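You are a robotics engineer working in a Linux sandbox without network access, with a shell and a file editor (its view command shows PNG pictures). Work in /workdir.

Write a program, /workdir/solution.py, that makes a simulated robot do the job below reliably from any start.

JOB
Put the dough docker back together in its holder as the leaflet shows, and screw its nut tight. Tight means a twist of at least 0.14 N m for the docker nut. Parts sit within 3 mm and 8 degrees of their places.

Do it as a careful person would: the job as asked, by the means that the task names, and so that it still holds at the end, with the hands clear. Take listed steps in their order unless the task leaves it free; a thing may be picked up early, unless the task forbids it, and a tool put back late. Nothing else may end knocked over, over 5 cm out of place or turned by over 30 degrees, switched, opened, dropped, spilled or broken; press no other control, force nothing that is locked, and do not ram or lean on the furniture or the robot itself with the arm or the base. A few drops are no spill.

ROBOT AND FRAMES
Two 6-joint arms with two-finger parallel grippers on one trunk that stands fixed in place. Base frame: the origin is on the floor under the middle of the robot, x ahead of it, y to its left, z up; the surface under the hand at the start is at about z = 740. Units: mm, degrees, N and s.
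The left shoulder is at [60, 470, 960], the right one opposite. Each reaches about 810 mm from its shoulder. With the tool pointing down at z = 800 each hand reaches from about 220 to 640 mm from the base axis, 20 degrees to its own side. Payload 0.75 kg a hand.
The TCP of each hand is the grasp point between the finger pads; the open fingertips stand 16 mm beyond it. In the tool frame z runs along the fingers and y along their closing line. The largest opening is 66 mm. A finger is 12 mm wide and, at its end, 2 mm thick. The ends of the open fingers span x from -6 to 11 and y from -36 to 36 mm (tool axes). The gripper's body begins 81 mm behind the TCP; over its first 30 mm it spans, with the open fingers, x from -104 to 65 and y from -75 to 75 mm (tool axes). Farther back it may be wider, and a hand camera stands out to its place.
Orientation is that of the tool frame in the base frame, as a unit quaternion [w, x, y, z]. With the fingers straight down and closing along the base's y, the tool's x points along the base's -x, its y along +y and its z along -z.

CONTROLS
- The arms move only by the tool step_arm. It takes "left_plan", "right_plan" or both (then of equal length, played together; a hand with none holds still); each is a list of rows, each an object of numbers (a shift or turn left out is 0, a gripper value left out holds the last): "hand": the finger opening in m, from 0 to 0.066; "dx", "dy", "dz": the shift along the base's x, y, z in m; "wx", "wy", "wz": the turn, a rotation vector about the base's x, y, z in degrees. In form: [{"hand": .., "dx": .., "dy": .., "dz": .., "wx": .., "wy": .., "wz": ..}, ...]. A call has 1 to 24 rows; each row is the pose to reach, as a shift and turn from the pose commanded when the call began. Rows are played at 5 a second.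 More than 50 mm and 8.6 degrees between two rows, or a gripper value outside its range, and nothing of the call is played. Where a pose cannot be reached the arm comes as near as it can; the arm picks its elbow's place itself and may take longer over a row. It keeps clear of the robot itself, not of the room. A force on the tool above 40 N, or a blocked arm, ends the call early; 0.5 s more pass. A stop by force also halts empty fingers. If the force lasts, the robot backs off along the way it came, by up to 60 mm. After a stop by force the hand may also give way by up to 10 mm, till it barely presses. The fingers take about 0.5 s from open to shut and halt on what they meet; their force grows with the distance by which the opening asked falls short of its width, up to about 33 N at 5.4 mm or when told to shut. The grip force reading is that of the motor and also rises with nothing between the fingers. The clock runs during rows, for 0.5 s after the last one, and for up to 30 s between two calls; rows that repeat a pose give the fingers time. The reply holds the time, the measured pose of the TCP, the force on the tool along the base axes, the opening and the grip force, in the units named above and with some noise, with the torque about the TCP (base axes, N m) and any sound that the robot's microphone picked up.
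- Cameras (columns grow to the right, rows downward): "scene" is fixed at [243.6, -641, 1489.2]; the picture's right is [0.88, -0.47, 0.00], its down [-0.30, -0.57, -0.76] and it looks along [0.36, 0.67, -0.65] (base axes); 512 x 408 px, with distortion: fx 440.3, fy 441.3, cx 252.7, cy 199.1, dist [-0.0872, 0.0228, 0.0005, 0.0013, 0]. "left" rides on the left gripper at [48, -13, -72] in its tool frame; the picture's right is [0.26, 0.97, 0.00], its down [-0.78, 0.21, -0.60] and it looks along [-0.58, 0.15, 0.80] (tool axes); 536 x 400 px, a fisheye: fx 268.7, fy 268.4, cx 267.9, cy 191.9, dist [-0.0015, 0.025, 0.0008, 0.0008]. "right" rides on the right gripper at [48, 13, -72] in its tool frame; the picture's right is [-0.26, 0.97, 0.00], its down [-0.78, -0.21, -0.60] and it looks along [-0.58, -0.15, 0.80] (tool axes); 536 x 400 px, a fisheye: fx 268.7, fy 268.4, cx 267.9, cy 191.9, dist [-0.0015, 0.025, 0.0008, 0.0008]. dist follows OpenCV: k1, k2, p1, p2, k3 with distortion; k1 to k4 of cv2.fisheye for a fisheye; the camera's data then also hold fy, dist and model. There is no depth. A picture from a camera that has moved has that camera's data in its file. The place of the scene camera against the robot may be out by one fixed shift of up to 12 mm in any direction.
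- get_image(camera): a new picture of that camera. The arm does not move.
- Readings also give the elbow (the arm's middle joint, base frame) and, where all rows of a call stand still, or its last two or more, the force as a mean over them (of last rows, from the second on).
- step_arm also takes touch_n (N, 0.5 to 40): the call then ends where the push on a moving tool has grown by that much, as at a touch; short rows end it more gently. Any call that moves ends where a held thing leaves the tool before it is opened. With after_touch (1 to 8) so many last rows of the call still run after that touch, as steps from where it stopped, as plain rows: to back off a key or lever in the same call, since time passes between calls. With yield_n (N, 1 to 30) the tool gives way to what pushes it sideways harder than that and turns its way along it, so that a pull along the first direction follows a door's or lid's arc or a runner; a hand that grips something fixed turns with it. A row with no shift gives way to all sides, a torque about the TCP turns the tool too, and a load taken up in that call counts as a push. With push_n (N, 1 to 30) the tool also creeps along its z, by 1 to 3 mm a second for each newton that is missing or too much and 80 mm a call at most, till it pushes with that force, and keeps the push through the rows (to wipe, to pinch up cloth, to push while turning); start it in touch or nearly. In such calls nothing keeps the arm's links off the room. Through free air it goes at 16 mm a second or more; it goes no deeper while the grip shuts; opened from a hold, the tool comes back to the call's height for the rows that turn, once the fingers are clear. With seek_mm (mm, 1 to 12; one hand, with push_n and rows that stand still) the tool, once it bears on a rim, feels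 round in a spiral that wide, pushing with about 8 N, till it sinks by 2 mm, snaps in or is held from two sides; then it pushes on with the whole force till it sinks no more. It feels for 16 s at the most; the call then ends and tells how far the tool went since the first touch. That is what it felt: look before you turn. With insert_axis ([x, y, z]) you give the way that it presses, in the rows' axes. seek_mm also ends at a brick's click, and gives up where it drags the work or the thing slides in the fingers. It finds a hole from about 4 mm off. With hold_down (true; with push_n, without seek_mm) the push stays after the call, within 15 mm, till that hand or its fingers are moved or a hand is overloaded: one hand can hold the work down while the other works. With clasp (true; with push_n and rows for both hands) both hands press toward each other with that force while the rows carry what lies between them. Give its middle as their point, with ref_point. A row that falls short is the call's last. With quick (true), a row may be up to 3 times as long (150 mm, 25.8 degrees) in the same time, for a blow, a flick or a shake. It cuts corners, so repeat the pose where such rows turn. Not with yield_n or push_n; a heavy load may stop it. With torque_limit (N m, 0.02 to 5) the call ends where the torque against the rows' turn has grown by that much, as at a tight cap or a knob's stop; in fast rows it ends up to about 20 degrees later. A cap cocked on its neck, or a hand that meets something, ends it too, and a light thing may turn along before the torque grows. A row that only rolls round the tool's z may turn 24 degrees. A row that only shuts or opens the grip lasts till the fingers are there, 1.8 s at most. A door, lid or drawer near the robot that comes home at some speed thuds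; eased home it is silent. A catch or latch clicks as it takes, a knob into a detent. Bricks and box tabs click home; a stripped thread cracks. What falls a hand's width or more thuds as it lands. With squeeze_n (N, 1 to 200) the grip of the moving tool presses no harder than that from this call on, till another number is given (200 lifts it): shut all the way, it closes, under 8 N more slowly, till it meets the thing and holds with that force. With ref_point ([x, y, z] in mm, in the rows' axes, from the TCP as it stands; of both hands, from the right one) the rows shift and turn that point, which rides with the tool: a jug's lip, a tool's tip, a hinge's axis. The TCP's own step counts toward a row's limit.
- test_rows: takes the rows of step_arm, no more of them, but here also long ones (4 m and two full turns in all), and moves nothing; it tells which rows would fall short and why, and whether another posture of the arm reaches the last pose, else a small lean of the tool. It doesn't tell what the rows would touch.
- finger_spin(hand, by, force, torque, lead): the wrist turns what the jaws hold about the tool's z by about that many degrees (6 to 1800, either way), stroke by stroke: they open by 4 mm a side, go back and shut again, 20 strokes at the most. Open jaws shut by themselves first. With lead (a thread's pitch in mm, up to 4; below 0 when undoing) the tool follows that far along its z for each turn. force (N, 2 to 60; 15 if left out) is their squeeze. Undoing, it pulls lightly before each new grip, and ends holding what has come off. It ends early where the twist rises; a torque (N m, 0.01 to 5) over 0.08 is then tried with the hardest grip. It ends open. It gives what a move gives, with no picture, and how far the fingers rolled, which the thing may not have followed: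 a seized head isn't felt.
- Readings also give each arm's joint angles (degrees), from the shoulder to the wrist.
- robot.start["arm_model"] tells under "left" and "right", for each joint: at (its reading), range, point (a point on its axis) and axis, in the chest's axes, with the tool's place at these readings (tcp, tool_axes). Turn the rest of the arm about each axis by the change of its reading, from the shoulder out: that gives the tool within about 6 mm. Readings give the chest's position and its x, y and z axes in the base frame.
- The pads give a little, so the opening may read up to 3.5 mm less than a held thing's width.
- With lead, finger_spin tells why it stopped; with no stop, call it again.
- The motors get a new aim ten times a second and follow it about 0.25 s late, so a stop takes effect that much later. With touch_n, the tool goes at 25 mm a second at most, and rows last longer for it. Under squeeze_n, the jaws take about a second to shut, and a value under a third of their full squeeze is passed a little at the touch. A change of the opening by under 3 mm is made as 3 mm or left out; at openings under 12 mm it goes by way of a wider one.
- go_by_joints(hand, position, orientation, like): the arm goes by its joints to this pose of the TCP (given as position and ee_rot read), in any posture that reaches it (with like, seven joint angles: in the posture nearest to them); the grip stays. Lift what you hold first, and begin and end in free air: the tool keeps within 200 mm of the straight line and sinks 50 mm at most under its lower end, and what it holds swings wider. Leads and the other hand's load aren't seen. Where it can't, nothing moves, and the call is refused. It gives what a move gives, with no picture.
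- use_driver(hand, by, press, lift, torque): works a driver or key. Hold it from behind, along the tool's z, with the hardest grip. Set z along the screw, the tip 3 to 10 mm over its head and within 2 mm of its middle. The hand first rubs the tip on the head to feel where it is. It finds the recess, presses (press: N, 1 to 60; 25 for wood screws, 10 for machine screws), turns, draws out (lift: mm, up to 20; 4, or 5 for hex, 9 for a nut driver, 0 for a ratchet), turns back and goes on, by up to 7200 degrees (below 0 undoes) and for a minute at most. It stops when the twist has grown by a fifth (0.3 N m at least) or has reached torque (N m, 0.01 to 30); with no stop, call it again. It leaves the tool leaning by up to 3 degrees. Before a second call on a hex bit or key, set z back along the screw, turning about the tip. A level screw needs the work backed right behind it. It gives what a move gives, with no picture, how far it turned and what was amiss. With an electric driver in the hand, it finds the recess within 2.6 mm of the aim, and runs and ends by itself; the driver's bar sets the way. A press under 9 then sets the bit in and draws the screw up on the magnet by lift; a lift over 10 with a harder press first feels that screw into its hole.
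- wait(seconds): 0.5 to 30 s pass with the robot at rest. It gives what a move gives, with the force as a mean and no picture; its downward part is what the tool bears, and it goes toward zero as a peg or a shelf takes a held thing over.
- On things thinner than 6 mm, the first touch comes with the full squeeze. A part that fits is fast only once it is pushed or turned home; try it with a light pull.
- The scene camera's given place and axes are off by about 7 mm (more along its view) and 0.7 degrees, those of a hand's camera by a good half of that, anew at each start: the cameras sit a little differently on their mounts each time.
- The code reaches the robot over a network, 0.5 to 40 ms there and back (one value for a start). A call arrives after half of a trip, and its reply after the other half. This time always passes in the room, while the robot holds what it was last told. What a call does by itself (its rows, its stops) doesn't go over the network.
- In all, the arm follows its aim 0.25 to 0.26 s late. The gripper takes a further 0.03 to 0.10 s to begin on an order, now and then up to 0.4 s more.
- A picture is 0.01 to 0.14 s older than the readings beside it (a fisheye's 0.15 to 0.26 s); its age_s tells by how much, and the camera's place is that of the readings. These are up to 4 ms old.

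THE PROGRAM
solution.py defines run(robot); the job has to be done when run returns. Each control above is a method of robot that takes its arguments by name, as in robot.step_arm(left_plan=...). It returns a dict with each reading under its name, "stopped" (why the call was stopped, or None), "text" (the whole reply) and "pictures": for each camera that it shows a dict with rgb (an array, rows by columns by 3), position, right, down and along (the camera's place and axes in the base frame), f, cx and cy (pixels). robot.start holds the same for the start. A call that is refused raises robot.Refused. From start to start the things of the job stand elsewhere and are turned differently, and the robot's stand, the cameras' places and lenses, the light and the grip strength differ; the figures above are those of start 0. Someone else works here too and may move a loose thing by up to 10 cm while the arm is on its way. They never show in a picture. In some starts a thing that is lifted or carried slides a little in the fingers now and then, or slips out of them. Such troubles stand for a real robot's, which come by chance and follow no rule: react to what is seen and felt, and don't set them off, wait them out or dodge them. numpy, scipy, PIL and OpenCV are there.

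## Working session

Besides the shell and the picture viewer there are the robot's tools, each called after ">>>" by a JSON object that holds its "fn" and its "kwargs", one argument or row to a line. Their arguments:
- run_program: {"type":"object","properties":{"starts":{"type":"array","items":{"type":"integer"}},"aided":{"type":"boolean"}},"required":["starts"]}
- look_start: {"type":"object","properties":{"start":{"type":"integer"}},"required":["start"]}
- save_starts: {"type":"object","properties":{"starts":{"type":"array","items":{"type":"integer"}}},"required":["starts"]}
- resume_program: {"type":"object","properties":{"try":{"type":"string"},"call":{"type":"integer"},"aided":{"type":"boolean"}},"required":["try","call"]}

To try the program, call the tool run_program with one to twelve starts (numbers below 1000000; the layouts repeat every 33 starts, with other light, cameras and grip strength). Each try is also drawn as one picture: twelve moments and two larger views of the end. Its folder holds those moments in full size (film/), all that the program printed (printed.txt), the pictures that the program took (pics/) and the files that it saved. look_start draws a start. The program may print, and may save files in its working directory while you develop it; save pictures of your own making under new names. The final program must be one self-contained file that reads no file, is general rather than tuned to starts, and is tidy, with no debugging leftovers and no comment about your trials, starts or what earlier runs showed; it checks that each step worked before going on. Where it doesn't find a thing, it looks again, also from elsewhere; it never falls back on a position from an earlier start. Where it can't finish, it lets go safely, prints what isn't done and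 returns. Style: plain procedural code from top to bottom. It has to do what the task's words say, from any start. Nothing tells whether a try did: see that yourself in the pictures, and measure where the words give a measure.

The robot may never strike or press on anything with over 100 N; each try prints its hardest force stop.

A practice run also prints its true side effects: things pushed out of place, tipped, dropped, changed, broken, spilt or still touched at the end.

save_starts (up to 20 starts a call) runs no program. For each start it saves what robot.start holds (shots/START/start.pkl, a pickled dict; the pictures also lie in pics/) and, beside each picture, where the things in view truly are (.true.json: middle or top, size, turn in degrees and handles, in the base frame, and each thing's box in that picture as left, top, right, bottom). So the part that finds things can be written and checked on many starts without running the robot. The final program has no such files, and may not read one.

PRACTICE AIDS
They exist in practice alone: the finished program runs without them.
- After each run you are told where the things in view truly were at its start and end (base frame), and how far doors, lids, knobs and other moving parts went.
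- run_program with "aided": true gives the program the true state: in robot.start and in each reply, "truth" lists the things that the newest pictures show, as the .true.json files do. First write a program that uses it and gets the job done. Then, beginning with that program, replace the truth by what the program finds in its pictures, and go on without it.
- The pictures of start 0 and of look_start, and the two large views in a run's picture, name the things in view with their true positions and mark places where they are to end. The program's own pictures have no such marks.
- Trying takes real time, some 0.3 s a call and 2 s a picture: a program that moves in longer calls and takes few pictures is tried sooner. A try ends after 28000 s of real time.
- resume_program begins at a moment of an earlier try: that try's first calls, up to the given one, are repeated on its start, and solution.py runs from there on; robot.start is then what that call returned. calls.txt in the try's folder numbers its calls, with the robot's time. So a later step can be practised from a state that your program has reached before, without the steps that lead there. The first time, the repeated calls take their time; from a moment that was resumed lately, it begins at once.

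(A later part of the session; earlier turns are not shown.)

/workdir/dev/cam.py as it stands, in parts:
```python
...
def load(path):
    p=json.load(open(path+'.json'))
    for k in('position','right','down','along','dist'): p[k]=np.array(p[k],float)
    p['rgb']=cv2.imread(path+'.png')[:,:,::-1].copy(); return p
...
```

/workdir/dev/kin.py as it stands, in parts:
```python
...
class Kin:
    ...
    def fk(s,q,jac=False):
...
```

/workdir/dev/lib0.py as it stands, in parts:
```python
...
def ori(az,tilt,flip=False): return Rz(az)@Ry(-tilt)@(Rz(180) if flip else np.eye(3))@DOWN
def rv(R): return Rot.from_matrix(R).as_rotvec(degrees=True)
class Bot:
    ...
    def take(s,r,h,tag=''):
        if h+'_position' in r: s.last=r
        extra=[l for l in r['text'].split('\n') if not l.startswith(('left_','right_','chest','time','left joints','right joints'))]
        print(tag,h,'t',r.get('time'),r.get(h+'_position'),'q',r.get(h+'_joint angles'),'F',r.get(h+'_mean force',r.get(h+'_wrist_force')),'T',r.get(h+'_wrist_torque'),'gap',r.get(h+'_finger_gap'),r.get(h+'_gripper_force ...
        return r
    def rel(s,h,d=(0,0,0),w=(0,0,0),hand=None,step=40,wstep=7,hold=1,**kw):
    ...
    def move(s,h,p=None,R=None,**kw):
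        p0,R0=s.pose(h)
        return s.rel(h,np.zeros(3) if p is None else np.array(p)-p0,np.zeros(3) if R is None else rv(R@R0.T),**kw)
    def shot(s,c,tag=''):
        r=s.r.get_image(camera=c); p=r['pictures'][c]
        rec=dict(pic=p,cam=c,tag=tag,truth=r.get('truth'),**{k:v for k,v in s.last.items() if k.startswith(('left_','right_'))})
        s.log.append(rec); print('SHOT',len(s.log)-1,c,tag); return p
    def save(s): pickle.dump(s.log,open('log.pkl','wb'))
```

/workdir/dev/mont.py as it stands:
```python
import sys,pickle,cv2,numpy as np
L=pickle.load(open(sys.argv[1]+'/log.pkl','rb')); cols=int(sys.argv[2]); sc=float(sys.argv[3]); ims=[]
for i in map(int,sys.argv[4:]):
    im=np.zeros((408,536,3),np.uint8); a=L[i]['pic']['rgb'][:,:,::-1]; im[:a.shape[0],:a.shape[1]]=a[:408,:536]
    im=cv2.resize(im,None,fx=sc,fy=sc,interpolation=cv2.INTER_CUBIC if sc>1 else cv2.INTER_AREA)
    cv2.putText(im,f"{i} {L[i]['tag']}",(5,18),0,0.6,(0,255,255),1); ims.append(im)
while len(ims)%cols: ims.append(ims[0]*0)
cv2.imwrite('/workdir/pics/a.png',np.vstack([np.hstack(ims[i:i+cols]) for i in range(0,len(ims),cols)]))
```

View /workdir/pics/a.png

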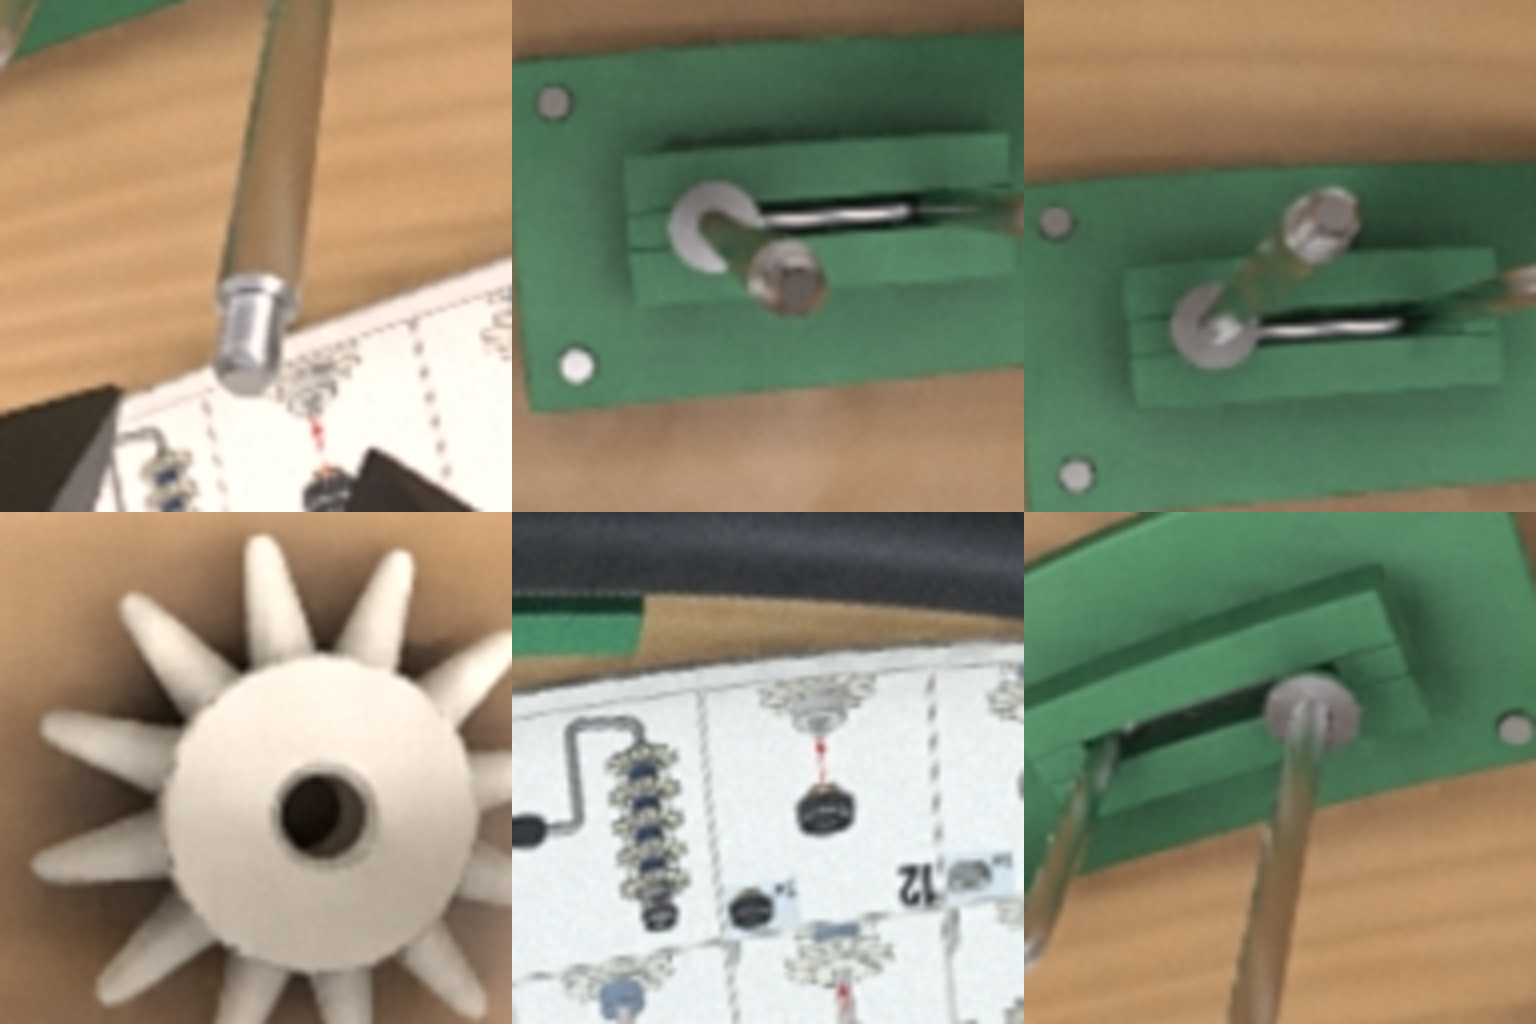

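```bash
cd /workdir; cat dev/kin.py >> dev/lib0.py; cat > dev/e2.py <<'EOF'
def run(robot):
    b=Bot(robot); K={h:Kin(robot.start,h) for h in('left','right')}
    data=[]
    def q(h):
        q0=np.array(b.last[h+'_joint angles'])[J]; return q0
    def jstep(h,dq,n=1,hold=1):
        q0=q(h); p0,R0=K[h].fk(q0); rows=[]
        for i in list(range(1,n+1))+[n]*hold:
            p,R=K[h].fk(q0+dq*i/n); d=(p-p0)/1000; w=rv(R@R0.T)
            rows.append(dict(dx=d[0],dy=d[1],dz=d[2],wx=w[0],wy=w[1],wz=w[2]))
        r=b.take(robot.step_arm(**{h+'_plan':rows}),h,'j')
        data.append((h,dq,n,hold,q0,q(h),r[h+'_position'],r[h+'_ee_rot'],r[h+'_wrist_force'],r[h+'_wrist_torque']))
    try:
        A=np.array([570,80,919.])
        b.shot('left','start');b.shot('right','start')
        b.move('right',[380,-250,1000],ori(30,20)); b.shot('right')
        b.move('right',[480,-200,930],ori(30,10)); b.shot('right')
        b.move('right',[400,-100,900],ori(50,10)); b.shot('right')
        b.move('right',[420,-180,810],ori(40,25)); b.shot('right')
        b.move('right',[500,-290,810],ori(30,25)); b.shot('right')
        b.move('right',[615,-195,800],ori(30,35)); b.shot('right')
        b.move('right',[500,-300,900],ori(30,0)); b.shot('right')
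        b.move('right',[380,-300,1000],ori(30,0))
        b.move('left',[420,220,1000],ori(-37,0)); b.shot('left')
        b.rel('left',w=[0,0,-80]); b.shot('left'); b.rel('left',w=[0,0,-70]); b.shot('left')
        b.move('left',[450,200,980],ori(-17,28,True)); b.shot('left','flip')
        b.move('left',[550,250,950],ori(-7,28,True)); b.shot('left','flip')
        b.move('left',[550,250,850],ori(10,28,True)); b.shot('left','flip')
        b.move('left',[640,300,820],ori(10,28,True)); b.shot('left','flip')
        b.move('left',[400,180,850],ori(-10,28,True)); b.shot('left','flip')
        b.move('left',[420,-20,850],ori(-30,28,True)); b.shot('left','flip')
        b.move('left',[420,-80,800],ori(-35,28,True)); b.shot('left','flip')
        b.move('left',[420,20,980],ori(-17,28,True)); b.shot('left','flip')
        b.move('left',A+[-25,20,60],ori(-17,28,True)); b.shot('left','flip')
        rng=np.random.default_rng(1); acc=np.zeros(6)
        for k in range(70):
            amp=[2.5,1.5,0.7][k//10%3]
            t=rng.uniform(-1,1,6)*amp*np.array([.7,1,1,1,1,1]); dq=t-acc if k//10%3<2 else t*.6; acc+=dq
            jstep('left',dq,n=1+k//30,hold=1)
            if k%7==0: b.shot('left','rand')
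    finally:
        b.save(); pickle.dump(data,open('data.pkl','wb'))
EOF
cat dev/lib0.py dev/e2.py > solution.py
```

```text
(no output)
```

>>> {"fn": "run_program", "kwargs": {
  "starts": [0,1,2],
  "aided": true
}}

```text
start 0: the program ran to its end; ended at 110 s after 121 calls; force stops 0; side effects: none; picture: runs/005_start0/film.png
truly, at the start (base frame, mm): pin wheel middle [366.0, 165.0, 747.0], turned -92.0 degrees; docker spacer middle [481.0, -79.0, 746.0], turned -116.0 degrees; pin wheel middle [455.0, 217.0, 747.0], turned -82.0 degrees; docker spacer middle [428.0, -136.0, 746.0], turned -67.0 degrees; pin wheel middle [549.0, 232.0, 747.0], turned -68.0 degrees; docker spacer middle [490.0, -133.0, 746.0], turned -85.0 degrees; pin wheel middle [645.0, 244.0, 747.0], turned -49.0 degrees; docker spacer middle [416.0, -190.0, 746.0], turned -70.0 degrees; pin wheel middle [679.0, 387.0, 747.0], turned -16.0 degrees; end collar middle [635.0, -178.0, 744.0], turned -83.0 degrees; docker nut middle [518.0, -279.0, 749.0], turned -98.0 degrees; docker frame middle [570.0, -18.0, 836.0], turned -90.0 degrees
truly, at the end (base frame, mm): pin wheel middle [366.0, 165.0, 747.0], turned -92.0 degrees; docker spacer middle [481.0, -79.0, 746.0], turned -116.0 degrees; pin wheel middle [455.0, 217.0, 747.0], turned -82.0 degrees; docker spacer middle [428.0, -136.0, 746.0], turned -67.0 degrees; pin wheel middle [549.0, 232.0, 747.0], turned -68.0 degrees; docker spacer middle [490.0, -133.0, 746.0], turned -85.0 degrees; pin wheel middle [645.0, 244.0, 747.0], turned -49.0 degrees; docker spacer middle [416.0, -190.0, 746.0], turned -70.0 degrees; pin wheel middle [679.0, 387.0, 747.0], turned -16.0 degrees; end collar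 middle [635.0, -178.0, 744.0], turned -83.0 degrees; docker nut middle [518.0, -279.0, 749.0], turned -98.0 degrees; docker frame middle [570.0, -18.0, 836.0], turned -90.0 degrees; leaflet middle [855.0, -52.0, 873.0], turned -77.0 degrees
0, 59.8, -10.9, 59.2, -153.4] F [1.4, -0.3, 1.0] T [0.09, 0.07, 0.03] gap 66.0 0.0  
j left t 89.9 [540.4, 97.1, 984.9] q [40.9, 33.6, 0.0, 59.8, -10.9, 59.2, -153.5] F [0.1, 0.7, 0.5] T [-0.09, -0.05, -0.01] gap 66.0 0.0  
j left t 91.0 [541.0, 98.7, 985.3] q [40.8, 33.6, 0.0, 59.8, -11.3, 59.3, -154.2] F [1.6, -2.0, -0.2] T [-0.02, 0.03, 0.03] gap 66.0 0.0  
j left t 92.1 [543.1, 100.3, 985.2] q [40.6, 33.6, 0.0, 59.8, -11.3, 59.1, -154.0] F [3.6, -2.9, 0.0] T [0.08, 0.1, 0.0] gap 66.0 0.1  
j left t 93.2 [543.1, 100.4, 985.3] q [40.6, 33.6, 0.0, 59.8, -11.3, 59.1, -154.0] F [2.6, -1.6, -0.1] T [0.06, 0.05, 0.0] gap 66.0 0.0  
SHOT 29 left rand
j left t 94.3 [543.4, 100.0, 983.9] q [40.6, 33.5, 0.0, 60.2, -11.3, 58.5, -153.9] F [3.7, -3.3, 0.4] T [-0.03, 0.05, 0.03] gap 66.0 0.1  
j left t 95.5 [543.2, 100.0, 984.0] q [40.6, 33.5, 0.0, 60.2, -11.3, 58.6, -153.7] F [1.8, -2.3, -0.4] T [-0.01, -0.04, 0.02] gap 66.0 0.0  
j left t 96.6 [544.4, 101.7, 984.0] q [40.3, 33.5, 0.0, 60.2, -11.1, 58.6, -154.0] F [-0.2, 0.8, -0.6] T [-0.05, -0.1, -0.02] gap 66.0 0.1  
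j left t 97.9 [521.1, 99.6, 991.0] q [41.9, 31.4, 0.0, 61.6, -10.5, 62.2, -151.4] F [5.1, -5.0, 0.6] T [-0.07, -0.08, -0.04] gap 66.0 0.1  
j left t 99.2 [545.4, 113.1, 999.1] q [39.5, 31.8, 0.0, 60.3, -11.0, 60.2, -151.6] F [-4.4, 2.9, -0.5] T [0.02, 0.08, 0.02] gap 66.0 0.0  
j left t 100.5 [550.3, 113.2, 1001.9] q [39.5, 31.8, 0.0, 60.2, -12.1, 59.1, -150.1] F [-0.3, -0.3, 0.2] T [0.03, 0.08, 0.02] gap 66.0 0.1  
j left t 101.8 [529.8, 98.6, 979.0] q [41.2, 33.5, 0.0, 60.1, -9.8, 61.7, -149.8] F [-3.7, 2.9, -0.2] T [-0.04, -0.1, -0.03] gap 66.0 0.0  
SHOT 30 left rand
j left t 103.2 [547.2, 108.7, 985.1] q [39.7, 33.6, 0.0, 59.7, -11.0, 59.8, -154.1] F [-0.3, 0.7, -2.2] T [-0.03, 0.02, 0.0] gap 66.0 0.0  
j left t 104.5 [539.7, 98.7, 984.7] q [40.4, 33.6, 0.0, 59.7, -9.5, 59.7, -153.2] F [1.3, -0.2, -0.6] T [-0.04, -0.09, 0.02] gap 66.0 0.1  
j left t 105.8 [533.5, 102.0, 985.8] q [41.6, 33.5, 0.0, 59.2, -12.7, 62.7, -150.2] F [-1.2, 0.4, -2.2] T [-0.08, -0.05, -0.02] gap 66.0 0.1  
j left t 107.1 [538.3, 103.0, 988.0] q [41.2, 32.9, 0.0, 60.4, -13.0, 60.2, -152.3] F [5.0, -4.1, 0.1] T [0.04, 0.09, 0.01] gap 66.0 0.1  
j left t 108.4 [537.6, 115.2, 977.9] q [40.4, 32.6, 0.0, 62.3, -13.1, 60.6, -154.9] F [4.1, -3.2, -0.3] T [-0.09, -0.12, 0.02] gap 66.0 0.1  
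j left t 109.7 [535.2, 122.7, 976.6] q [39.3, 32.3, 0.0, 62.3, -10.4, 62.3, -154.9] F [4.2, -3.6, -0.2] T [-0.01, -0.05, 0.01] gap 66.0 0.1

start 1: the program ran to its end; ended at 114 s after 121 calls; force stops 0; side effects: none; picture: runs/005_start1/film.png
truly, at the start (base frame, mm): pin wheel middle [436.0, 218.0, 747.0], turned -81.0 degrees; docker spacer middle [442.0, -67.0, 746.0], turned -66.0 degrees; pin wheel middle [374.0, 322.0, 747.0], turned -63.0 degrees; docker spacer middle [487.0, -44.0, 746.0], turned -56.0 degrees; pin wheel middle [557.0, 259.0, 747.0], turned -61.0 degrees; docker spacer middle [435.0, -188.0, 746.0], turned -114.0 degrees; pin wheel middle [644.0, 243.0, 747.0], turned -44.0 degrees; docker spacer middle [673.0, -109.0, 746.0], turned -70.0 degrees; pin wheel middle [589.0, 405.0, 747.0], turned -46.0 degrees; end collar middle [663.0, -153.0, 744.0], turned -103.0 degrees; docker nut middle [602.0, -297.0, 749.0], turned -111.0 degrees; docker frame middle [570.0, -18.0, 836.0], turned -90.0 degrees
truly, at the end (base frame, mm): pin wheel middle [436.0, 218.0, 747.0], turned -81.0 degrees; docker spacer middle [442.0, -67.0, 746.0], turned -66.0 degrees; pin wheel middle [374.0, 322.0, 747.0], turned -63.0 degrees; docker spacer middle [487.0, -44.0, 746.0], turned -56.0 degrees; pin wheel middle [557.0, 259.0, 747.0], turned -61.0 degrees; docker spacer middle [435.0, -188.0, 746.0], turned -114.0 degrees; pin wheel middle [644.0, 243.0, 747.0], turned -44.0 degrees; docker spacer middle [673.0, -109.0, 746.0], turned -70.0 degrees; pin wheel middle [589.0, 405.0, 747.0], turned -46.0 degrees; end collar middle [663.0, -153.0, 744.0], turned -103.0 degrees; docker nut middle [602.0, -297.0, 749.0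], turned -111.0 degrees; docker frame middle [570.0, -18.0, 836.0], turned -90.0 degrees; leaflet middle [845.0, 104.0, 873.0], turned -80.0 degrees
34.3, 0.0, 59.4, -11.2, 59.6, -153.5] F [1.1, -0.3, 0.4] T [0.04, 0.07, 0.02] gap 65.9 0.0  
j left t 93.7 [540.1, 96.4, 979.6] q [41.1, 34.3, 0.0, 59.4, -11.3, 59.7, -153.5] F [0.0, -0.3, -0.2] T [-0.08, -0.03, 0.02] gap 65.9 0.1  
j left t 94.8 [540.3, 97.5, 979.7] q [41.0, 34.3, 0.0, 59.3, -11.3, 59.9, -154.2] F [-2.3, 1.2, -1.3] T [-0.05, -0.03, 0.01] gap 65.9 0.0  
j left t 96.0 [542.6, 98.8, 980.7] q [40.8, 34.3, 0.0, 59.3, -11.3, 59.5, -154.3] F [2.1, -1.3, 0.4] T [0.03, 0.06, 0.0] gap 65.9 0.0  
j left t 97.1 [543.3, 98.4, 980.4] q [40.8, 34.3, 0.0, 59.4, -11.5, 59.3, -154.2] F [4.1, -3.5, 0.5] T [0.02, 0.07, 0.04] gap 65.9 0.0  
SHOT 29 left rand
j left t 98.3 [543.6, 99.1, 980.5] q [40.8, 34.3, 0.0, 59.5, -11.7, 59.2, -153.7] F [4.2, -3.5, -0.2] T [0.03, 0.07, 0.01] gap 65.9 0.0  
j left t 99.4 [543.1, 98.4, 980.6] q [40.7, 34.2, 0.0, 59.5, -11.2, 59.1, -153.8] F [3.4, -3.4, 0.5] T [0.06, 0.06, 0.03] gap 65.9 0.1  
j left t 100.6 [544.0, 99.2, 980.6] q [40.6, 34.2, 0.0, 59.5, -11.2, 59.1, -154.0] F [1.6, -2.6, 0.0] T [0.0, -0.05, 0.01] gap 65.9 0.0  
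j left t 101.9 [522.0, 99.3, 985.8] q [41.8, 32.2, 0.0, 61.0, -10.3, 62.7, -152.1] F [5.2, -5.1, -0.2] T [0.0, -0.05, -0.03] gap 65.9 0.0  
j left t 103.3 [545.6, 111.3, 994.3] q [39.6, 32.5, 0.0, 59.8, -11.1, 60.3, -151.7] F [-3.7, 3.3, -0.8] T [0.02, 0.05, 0.0] gap 65.9 0.0  
j left t 104.6 [549.3, 111.2, 996.4] q [39.6, 32.6, 0.0, 59.6, -11.9, 59.7, -150.6] F [-3.5, 2.7, -0.7] T [0.0, 0.04, -0.04] gap 65.9 0.1  
j left t 106.0 [530.0, 96.1, 975.9] q [41.3, 34.3, 0.0, 59.4, -9.7, 62.1, -150.0] F [-1.4, 1.6, 0.2] T [-0.04, -0.04, -0.02] gap 65.9 0.1  
SHOT 30 left rand
j left t 107.4 [547.5, 107.2, 981.0] q [39.9, 34.3, 0.0, 59.2, -11.4, 60.1, -154.3] F [-0.6, -0.2, -1.2] T [0.0, 0.05, 0.02] gap 65.9 0.1  
j left t 108.7 [539.5, 98.8, 980.0] q [40.5, 34.2, 0.0, 59.1, -9.7, 60.5, -153.7] F [-0.3, 0.6, -0.1] T [-0.03, -0.01, 0.01] gap 65.9 0.0  
j left t 110.1 [533.7, 102.1, 979.1] q [41.7, 34.2, 0.0, 59.1, -13.0, 62.8, -150.2] F [0.5, -0.7, -0.7] T [-0.07, 0.01, -0.03] gap 65.9 0.1  
j left t 111.4 [538.4, 102.0, 983.2] q [41.3, 33.4, 0.0, 60.3, -13.2, 60.2, -152.4] F [4.9, -4.4, 1.0] T [0.08, 0.11, 0.01] gap 65.9 0.1  
j left t 112.8 [537.4, 115.6, 970.6] q [40.5, 33.4, 0.0, 62.1, -13.3, 61.1, -155.0] F [4.7, -3.5, 0.1] T [-0.06, -0.06, -0.03] gap 65.9 0.1  
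j left t 114.1 [534.2, 122.4, 969.2] q [39.6, 33.0, 0.0, 62.3, -11.1, 62.8, -154.6] F [1.8, -1.1, -1.4] T [-0.02, -0.09, -0.01] gap 65.9 0.1

start 2: the program ran to its end; ended at 111 s after 121 calls; force stops 0; side effects: none; picture: runs/005_start2/film.png
truly, at the start (base frame, mm): pin wheel middle [371.0, 203.0, 747.0], turned -121.0 degrees; docker spacer middle [479.0, 40.0, 746.0], turned -90.0 degrees; pin wheel middle [422.0, 340.0, 747.0], turned -98.0 degrees; docker spacer middle [395.0, -85.0, 746.0], turned -115.0 degrees; pin wheel middle [548.0, 234.0, 747.0], turned -84.0 degrees; docker spacer middle [487.0, -137.0, 746.0], turned -104.0 degrees; pin wheel middle [687.0, 231.0, 747.0], turned -67.0 degrees; docker spacer middle [633.0, -271.0, 746.0], turned -75.0 degrees; pin wheel middle [589.0, 332.0, 747.0], turned 3.0 degrees; end collar middle [686.0, -126.0, 744.0], turned -125.0 degrees; docker nut middle [457.0, -284.0, 749.0], turned -77.0 degrees; docker frame middle [570.0, -18.0, 836.0], turned -90.0 degrees
truly, at the end (base frame, mm): pin wheel middle [371.0, 203.0, 747.0], turned -121.0 degrees; docker spacer middle [479.0, 40.0, 746.0], turned -90.0 degrees; pin wheel middle [422.0, 340.0, 747.0], turned -98.0 degrees; docker spacer middle [395.0, -85.0, 746.0], turned -115.0 degrees; pin wheel middle [548.0, 234.0, 747.0], turned -84.0 degrees; docker spacer middle [487.0, -137.0, 746.0], turned -104.0 degrees; pin wheel middle [687.0, 231.0, 747.0], turned -67.0 degrees; docker spacer middle [633.0, -271.0, 746.0], turned -75.0 degrees; pin wheel middle [589.0, 332.0, 747.0], turned 3.0 degrees; end collar middle [686.0, -126.0, 744.0], turned -125.0 degrees; docker nut middle [457.0, -284.0, 749.0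], turned -77.0 degrees; docker frame middle [570.0, -18.0, 836.0], turned -90.0 degrees; leaflet middle [878.0, 39.0, 873.0], turned -95.0 degrees
0, 58.0, -11.0, 60.7, -154.0] F [-3.8, 4.0, -0.6] T [-0.08, -0.09, -0.03] gap 66.0 0.1  
j left t 90.5 [543.0, 97.7, 983.5] q [40.7, 34.9, 0.0, 57.6, -11.0, 61.2, -154.4] F [-3.4, 1.9, -1.3] T [-0.04, -0.02, -0.01] gap 66.0 0.2  
j left t 91.6 [544.8, 99.6, 984.1] q [40.6, 34.9, 0.0, 57.5, -11.1, 61.2, -155.1] F [-2.2, 2.3, -2.4] T [-0.06, 0.02, -0.03] gap 66.0 0.1  
j left t 92.8 [546.6, 100.1, 984.8] q [40.6, 34.9, 0.0, 57.5, -11.7, 60.9, -154.5] F [3.3, -3.5, 1.8] T [0.01, 0.1, 0.02] gap 66.0 0.1  
j left t 93.9 [546.3, 99.9, 984.7] q [40.6, 34.9, 0.0, 57.6, -11.6, 60.8, -154.5] F [0.7, -0.9, 0.1] T [0.0, 0.04, 0.03] gap 66.0 0.1  
SHOT 29 left rand
j left t 95.0 [545.7, 100.0, 981.9] q [40.6, 34.8, 0.0, 58.1, -11.6, 60.3, -154.4] F [4.7, -4.3, 1.2] T [0.06, 0.07, 0.04] gap 66.0 0.0  
j left t 96.2 [545.5, 98.9, 981.0] q [40.5, 34.8, 0.0, 58.3, -11.1, 59.9, -154.4] F [4.8, -3.8, 0.3] T [0.12, 0.03, 0.02] gap 66.0 0.0  
j left t 97.3 [546.7, 100.5, 981.4] q [40.3, 34.8, 0.0, 58.4, -11.0, 59.9, -154.7] F [-0.5, 1.0, -0.6] T [-0.03, -0.06, 0.0] gap 66.0 0.1  
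j left t 98.6 [525.6, 100.0, 986.3] q [41.6, 33.2, 0.0, 59.1, -10.3, 64.1, -152.2] F [4.4, -4.0, -0.2] T [-0.07, -0.08, -0.06] gap 66.0 0.1  
j left t 99.9 [548.5, 111.4, 996.9] q [39.4, 33.2, 0.0, 58.3, -11.0, 61.4, -152.4] F [-2.5, 2.6, -0.5] T [0.04, 0.08, 0.01] gap 66.0 0.0  
j left t 101.3 [553.2, 110.7, 998.5] q [39.4, 33.3, 0.0, 58.2, -11.9, 60.2, -151.3] F [0.4, -0.6, 0.3] T [0.09, 0.03, 0.0] gap 66.0 0.0  
j left t 102.6 [532.7, 96.7, 977.2] q [41.2, 35.0, 0.0, 57.8, -9.7, 63.3, -150.7] F [-1.5, 2.4, -0.9] T [-0.03, -0.11, -0.02] gap 66.0 0.0  
SHOT 30 left rand
j left t 103.9 [549.8, 106.6, 981.8] q [39.8, 35.0, 0.0, 57.8, -11.3, 61.0, -154.8] F [1.6, -1.3, -0.7] T [-0.03, 0.04, 0.0] gap 66.0 0.0  
j left t 105.3 [541.2, 97.8, 980.3] q [40.5, 35.0, 0.0, 57.7, -9.6, 61.5, -154.1] F [0.2, 0.4, -2.2] T [-0.07, -0.08, -0.03] gap 66.0 0.0  
j left t 106.6 [536.5, 102.0, 981.8] q [41.5, 35.0, 0.0, 57.3, -12.9, 64.1, -150.9] F [-0.1, -1.4, -1.5] T [-0.07, -0.04, -0.03] gap 66.0 0.1  
j left t 107.9 [540.4, 102.1, 984.5] q [41.2, 33.9, 0.0, 59.1, -13.1, 61.1, -152.8] F [5.4, -4.3, 0.7] T [0.0, 0.08, 0.03] gap 66.0 0.0  
j left t 109.2 [540.7, 115.2, 974.9] q [40.3, 33.9, 0.0, 60.4, -13.0, 62.1, -155.5] F [3.1, -3.5, 0.7] T [-0.1, -0.02, -0.01] gap 66.0 0.1  
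j left t 110.6 [537.7, 122.0, 973.9] q [39.3, 33.5, 0.0, 60.5, -10.8, 63.9, -155.6] F [4.4, -3.8, -0.8] T [-0.04, -0.11, -0.03] gap 66.0 0.0
```

```bash
ls /workdir/runs
```

```text
002_start1
003_start0
004_start0
005_start0
005_start1
005_start2
```

```bash
cd /workdir/dev; cat > an1.py <<'EOF'
import pickle,sys
from lib0 import *
from PIL import Image,ImageDraw
W=Image.new('RGB',(1500,900),'white');D=ImageDraw.Draw(W)
for s in range(3):
    st=pickle.load(open(f'../shots/{s}/start.pkl','rb')); K=Kin(st,'left')
    data=pickle.load(open(f'../runs/005_start{s}/data.pkl','rb'))
    c=np.zeros(6);E=[];M=[]
    for h,dq,n,hold,q0,q1,p,qt,F,T in data:
        c+=dq; E.append(c-(q1-data[0][4])); M.append(q1-q0)
    E=np.array(E);M=np.array(M)
    for j in range(6):
        up=E[M[:,j]>0.25,j];dn=E[M[:,j]<-0.25,j];stk=E[abs(M[:,j])<0.15,j]
        print(s,j,'up %.2f+-%.2f dn %.2f+-%.2f half %.2f stuck %.2f..%.2f'%(up.mean(),up.std(),dn.mean(),dn.std(),(up.mean()-dn.mean())/2,stk.min(),stk.max()))
        ox,oy=250+500*(j%3),225+450*(j//3); mid=(up.mean()+dn.mean())/2
        D.line([ox-240,oy,ox+240,oy],fill='gray');D.line([ox,oy-210,ox,oy+210],fill='gray');D.text((ox-240,oy-210),f'j{j} x:moved(60px/deg) y:err(150px/deg)',fill='black')
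        for k,(m,e) in enumerate(zip(M[:,j],E[:,j]-mid)):
            x,y=ox+m*60,oy-e*150; D.ellipse([x-2,y-2,x+2,y+2],fill=['red','green','blue'][k//30])
W.save('../pics/a.png')
EOF
python3 an1.py
```

```text
0 0 up -0.05+-0.10 dn -0.07+-0.14 half 0.01 stuck -0.29..0.25
0 1 up 1.53+-0.72 dn -0.24+-0.78 half 0.89 stuck -0.50..2.28
0 2 up -1.96+-1.05 dn -2.40+-0.99 half 0.22 stuck -3.91..-0.38
0 3 up 0.05+-0.18 dn -0.17+-0.17 half 0.11 stuck -0.61..0.51
0 4 up 1.30+-0.44 dn 0.90+-0.39 half 0.20 stuck 0.71..1.87
0 5 up -0.30+-0.20 dn -0.34+-0.18 half 0.02 stuck -0.83..0.19
1 0 up -0.00+-0.11 dn -0.12+-0.10 half 0.06 stuck -0.33..0.24
1 1 up 1.01+-0.65 dn -0.68+-0.70 half 0.84 stuck -1.10..1.98
1 2 up -1.50+-1.11 dn -1.70+-0.94 half 0.10 stuck -3.53..-0.18
1 3 up -0.09+-0.17 dn -0.36+-0.21 half 0.14 stuck -1.01..0.23
1 4 up 1.03+-0.47 dn 0.73+-0.54 half 0.15 stuck 0.34..1.67
1 5 up 0.26+-0.22 dn 0.14+-0.16 half 0.06 stuck -0.43..0.69
2 0 up -0.22+-0.14 dn -0.33+-0.17 half 0.05 stuck -0.70..-0.06
2 1 up 0.86+-0.76 dn -0.93+-0.84 half 0.89 stuck -1.70..1.76
2 2 up -0.80+-1.27 dn -1.35+-1.26 half 0.27 stuck -2.61..0.31
2 3 up -0.29+-0.22 dn -0.53+-0.23 half 0.12 stuck -1.12..0.21
2 4 up 0.82+-0.59 dn 0.67+-0.58 half 0.08 stuck -0.25..1.55
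2 5 up 0.08+-0.22 dn -0.05+-0.21 half 0.07 stuck -0.34..0.29
```

View /workdir/pics/a.png

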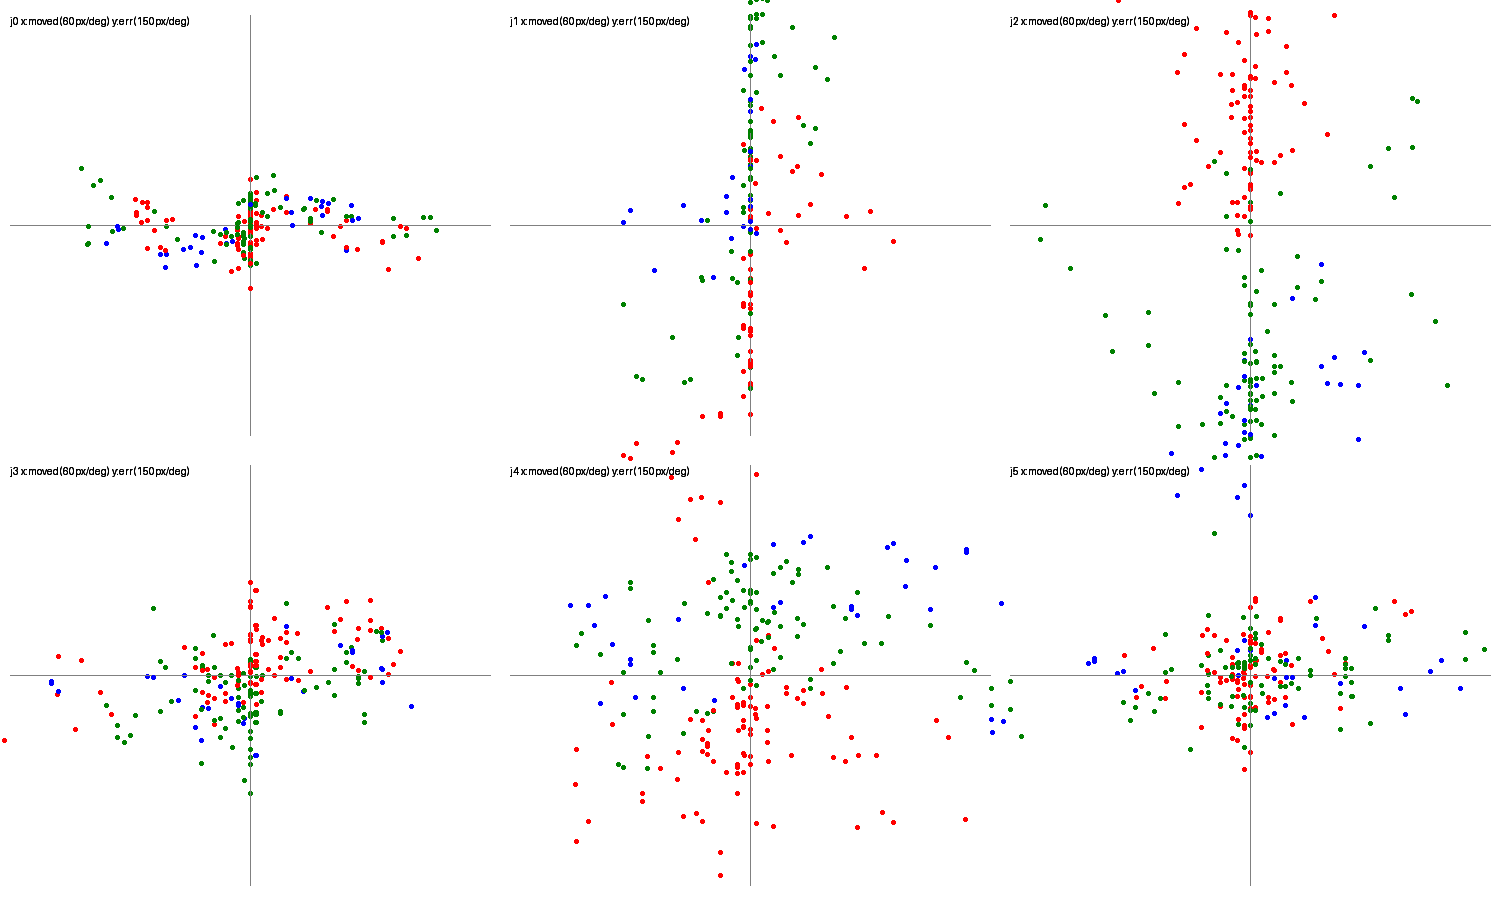

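```bash
cd /workdir/dev; cat > an1.py <<'EOF'
import pickle,sys
from lib0 import *
from PIL import Image,ImageDraw
W=Image.new('RGB',(1500,900),'white');D=ImageDraw.Draw(W)
for s in range(3):
    st=pickle.load(open(f'../shots/{s}/start.pkl','rb')); K=Kin(st,'left')
    data=pickle.load(open(f'../runs/005_start{s}/data.pkl','rb'))
    off=np.zeros(6)
    for it in range(3):
        pc,Rc=K.fk(data[0][4]+off);E=[];M=[];TAU=[]
        for h,dq,n,hold,q0,q1,p,qt,F,T in data:
            p0,R0=K.fk(q0);p1,R1=K.fk(q0+dq); pc=pc+p1-p0;Rc=R1@R0.T@Rc
            E.append(K.ik(pc,Rc,q1)-q1); M.append(q1-q0)
            TAU.append(K.fk(q1,True)[2].T@np.r_[np.array(F)*180/np.pi/1000,T])
        E=np.array(E);M=np.array(M); off-=E.mean(0)
    for j in range(6):
        up=E[M[:,j]>0.25,j];dn=E[M[:,j]<-0.25,j];stk=E[abs(M[:,j])<0.15,j]
        print(s,j,'up %.2f+-%.2f dn %.2f+-%.2f half %.2f stuck %.2f..%.2f'%(up.mean(),up.std(),dn.mean(),dn.std(),(up.mean()-dn.mean())/2,stk.min(),stk.max()))
        ox,oy=250+500*(j%3),225+450*(j//3); mid=(up.mean()+dn.mean())/2
        D.line([ox-240,oy,ox+240,oy],fill='gray');D.line([ox,oy-210,ox,oy+210],fill='gray');D.text((ox-240,oy-210),f'j{j} x:moved(60px/deg) y:err(150px/deg)',fill='black')
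        for k,(m,e) in enumerate(zip(M[:,j],E[:,j]-mid)):
            x,y=ox+m*60,oy-e*150; D.ellipse([x-2,y-2,x+2,y+2],fill=['red','green','blue'][k//30])
    if s==0:
        for k in range(25): print(M[k],E[k])
W.save('../pics/a.png')
EOF
python3 an1.py
```

```text
0 0 up 0.02+-0.10 dn -0.00+-0.15 half 0.01 stuck -0.23..0.29
0 1 up 0.99+-0.22 dn -0.91+-0.20 half 0.95 stuck -0.85..1.03
0 2 up 0.27+-0.32 dn -0.25+-0.24 half 0.26 stuck -0.75..0.70
0 3 up 0.11+-0.19 dn -0.11+-0.15 half 0.11 stuck -0.40..0.46
0 4 up 0.19+-0.22 dn -0.20+-0.28 half 0.20 stuck -0.38..0.34
0 5 up 0.03+-0.18 dn -0.03+-0.17 half 0.03 stuck -0.47..0.37
[ 0.2  1.9 -1.4  2.3 -1.1 -0.1] [-0.06  0.69 -0.07 -0.05 -0.05 -0.18]
[ 1.  -0.9  1.2 -4.3  1.8  0.1] [ 0.05 -1.15  0.86 -0.37  0.3   0.37]
[-1.9  0.   0.   1.8 -2.9 -0.4] [ 0.2   0.7  -0.28 -0.06  0.05  0.13]
[-0.2 -1.   1.7 -0.7  1.3  2.7] [-0.05 -0.96  0.34 -0.2   0.45  0.32]
[ 2.6  0.6 -0.4 -0.2 -1.2  0.2] [ 0.02  0.68 -0.15 -0.04 -0.05  0.11]
[-1.7 -1.2 -0.1  2.3  2.1 -0.1] [ 0.16 -1.23  0.5   0.17  0.04 -0.07]
[-1.7  0.   0.  -3.2  0.  -0.3] [ 0.17  0.74 -0.16 -0.17  0.11 -0.15]
[ 2.2 -0.1  1.1  1.8 -0.4 -0.5] [-0.09 -0.5   0.65  0.27 -0.17 -0.16]
[-1.7  1.6 -0.1  1.5 -1.7  0. ] [ 0.05  0.69  0.01  0.16 -0.09  0.07]
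[ 0.  -2.1  0.2  0.6  3.3 -1.6] [ 0.2  -0.98  0.84 -0.09 -0.05  0.06]
[ 0.6  0.  -0.3 -0.9 -1.  -0.6] [ 0.21 -0.37 -0.19 -0.34  0.06  0.14]
[ 0.   0.2  0.7  0.2 -2.3  0.5] [ 0.08  1.29 -0.34  0.17  0.28  0.28]
[ 1.5  0.  -0.3 -2.3  1.6  1.6] [ 0.01  0.6  -0.61 -0.34  0.22  0.03]
[ 0.   0.8  0.   0.4  0.2 -1.9] [-0.13  1.19 -0.42 -0.08  0.3  -0.18]
[-0.2 -0.5  0.  -0.2 -0.7 -0.1] [ 0.08 -0.88  0.26 -0.12 -0.25  0.25]
[-0.2  0.  -1.1 -0.4 -0.2  0.3] [-0.02 -0.52  0.06 -0.2  -0.39  0.26]
[-1.3  0.   0.2  1.8  0.3  0.1] [ 0.06  0.81 -0.14  0.14  0.48  0.22]
[ 1.8  0.   0.9 -1.1  0.3 -0.2] [-0.13  0.84  0.2   0.06 -0.13 -0.26]
[ 0.1  0.  -1.1 -0.6 -0.8  1.4] [ 0.04 -0.44 -0.19 -0.12 -0.25  0.05]
[-0.5  0.  -0.1  1.   0.9 -0.8] [-0.09 -0.79  0.27 -0.07  0.08 -0.07]
[ 0.  -0.1  0.  -0.3  0.   0. ] [-0.04 -0.42  0.48  0.12  0.03 -0.18]
[-0.1  0.   0.   0.  -0.1 -0.1] [-0.17 -0.67  0.29 -0.03 -0.02 -0.02]
[ 0.1  0.   0.5  0.  -0.2  0.3] [ 0.01 -0.45  0.06  0.18  0.25  0.04]
[ 0.   0.   0.   0.   0.1 -0.1] [ 0.12 -0.44 -0.31  0.17 -0.08 -0.17]
[ 0.1  0.   0.   0.  -0.2  0. ] [ 0.02 -0.2  -0.47  0.4   0.14 -0.47]
1 0 up 0.06+-0.10 dn -0.06+-0.11 half 0.06 stuck -0.27..0.33
1 1 up 0.98+-0.14 dn -0.87+-0.14 half 0.93 stuck -1.24..1.11
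1 2 up 0.25+-0.22 dn -0.16+-0.31 half 0.21 stuck -0.52..0.56
1 3 up 0.17+-0.15 dn -0.12+-0.17 half 0.14 stuck -0.61..0.35
1 4 up 0.14+-0.23 dn -0.12+-0.25 half 0.13 stuck -0.31..0.33
1 5 up 0.08+-0.21 dn -0.05+-0.14 half 0.07 stuck -0.53..0.46
2 0 up 0.07+-0.13 dn -0.04+-0.17 half 0.05 stuck -0.40..0.25
2 1 up 0.99+-0.30 dn -0.91+-0.32 half 0.95 stuck -1.12..1.18
2 2 up 0.14+-0.54 dn -0.17+-0.48 half 0.16 stuck -1.01..0.62
2 3 up 0.15+-0.16 dn -0.10+-0.16 half 0.12 stuck -0.51..0.50
2 4 up 0.07+-0.29 dn -0.03+-0.27 half 0.05 stuck -0.48..0.52
2 5 up 0.06+-0.19 dn -0.09+-0.19 half 0.08 stuck -0.28..0.34
```

View /workdir/pics/a.png

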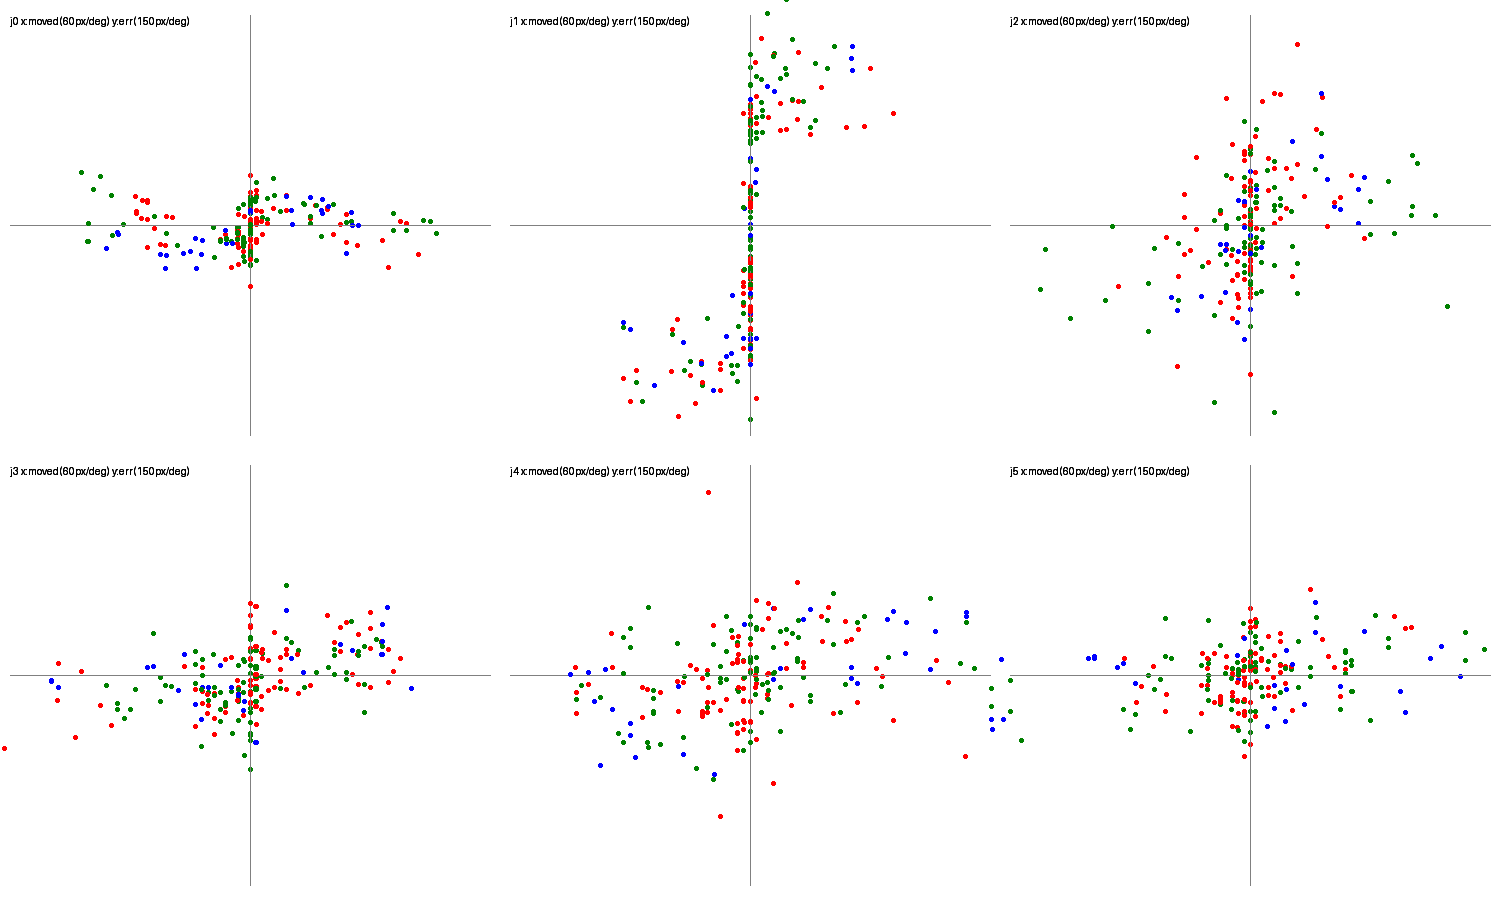

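```bash
cd /workdir/runs/005_start1; python3 /workdir/dev/mont.py . 3 1 2 3 5 6 7 8 12 14 15 16 17 20
```

```text
(no output)
```

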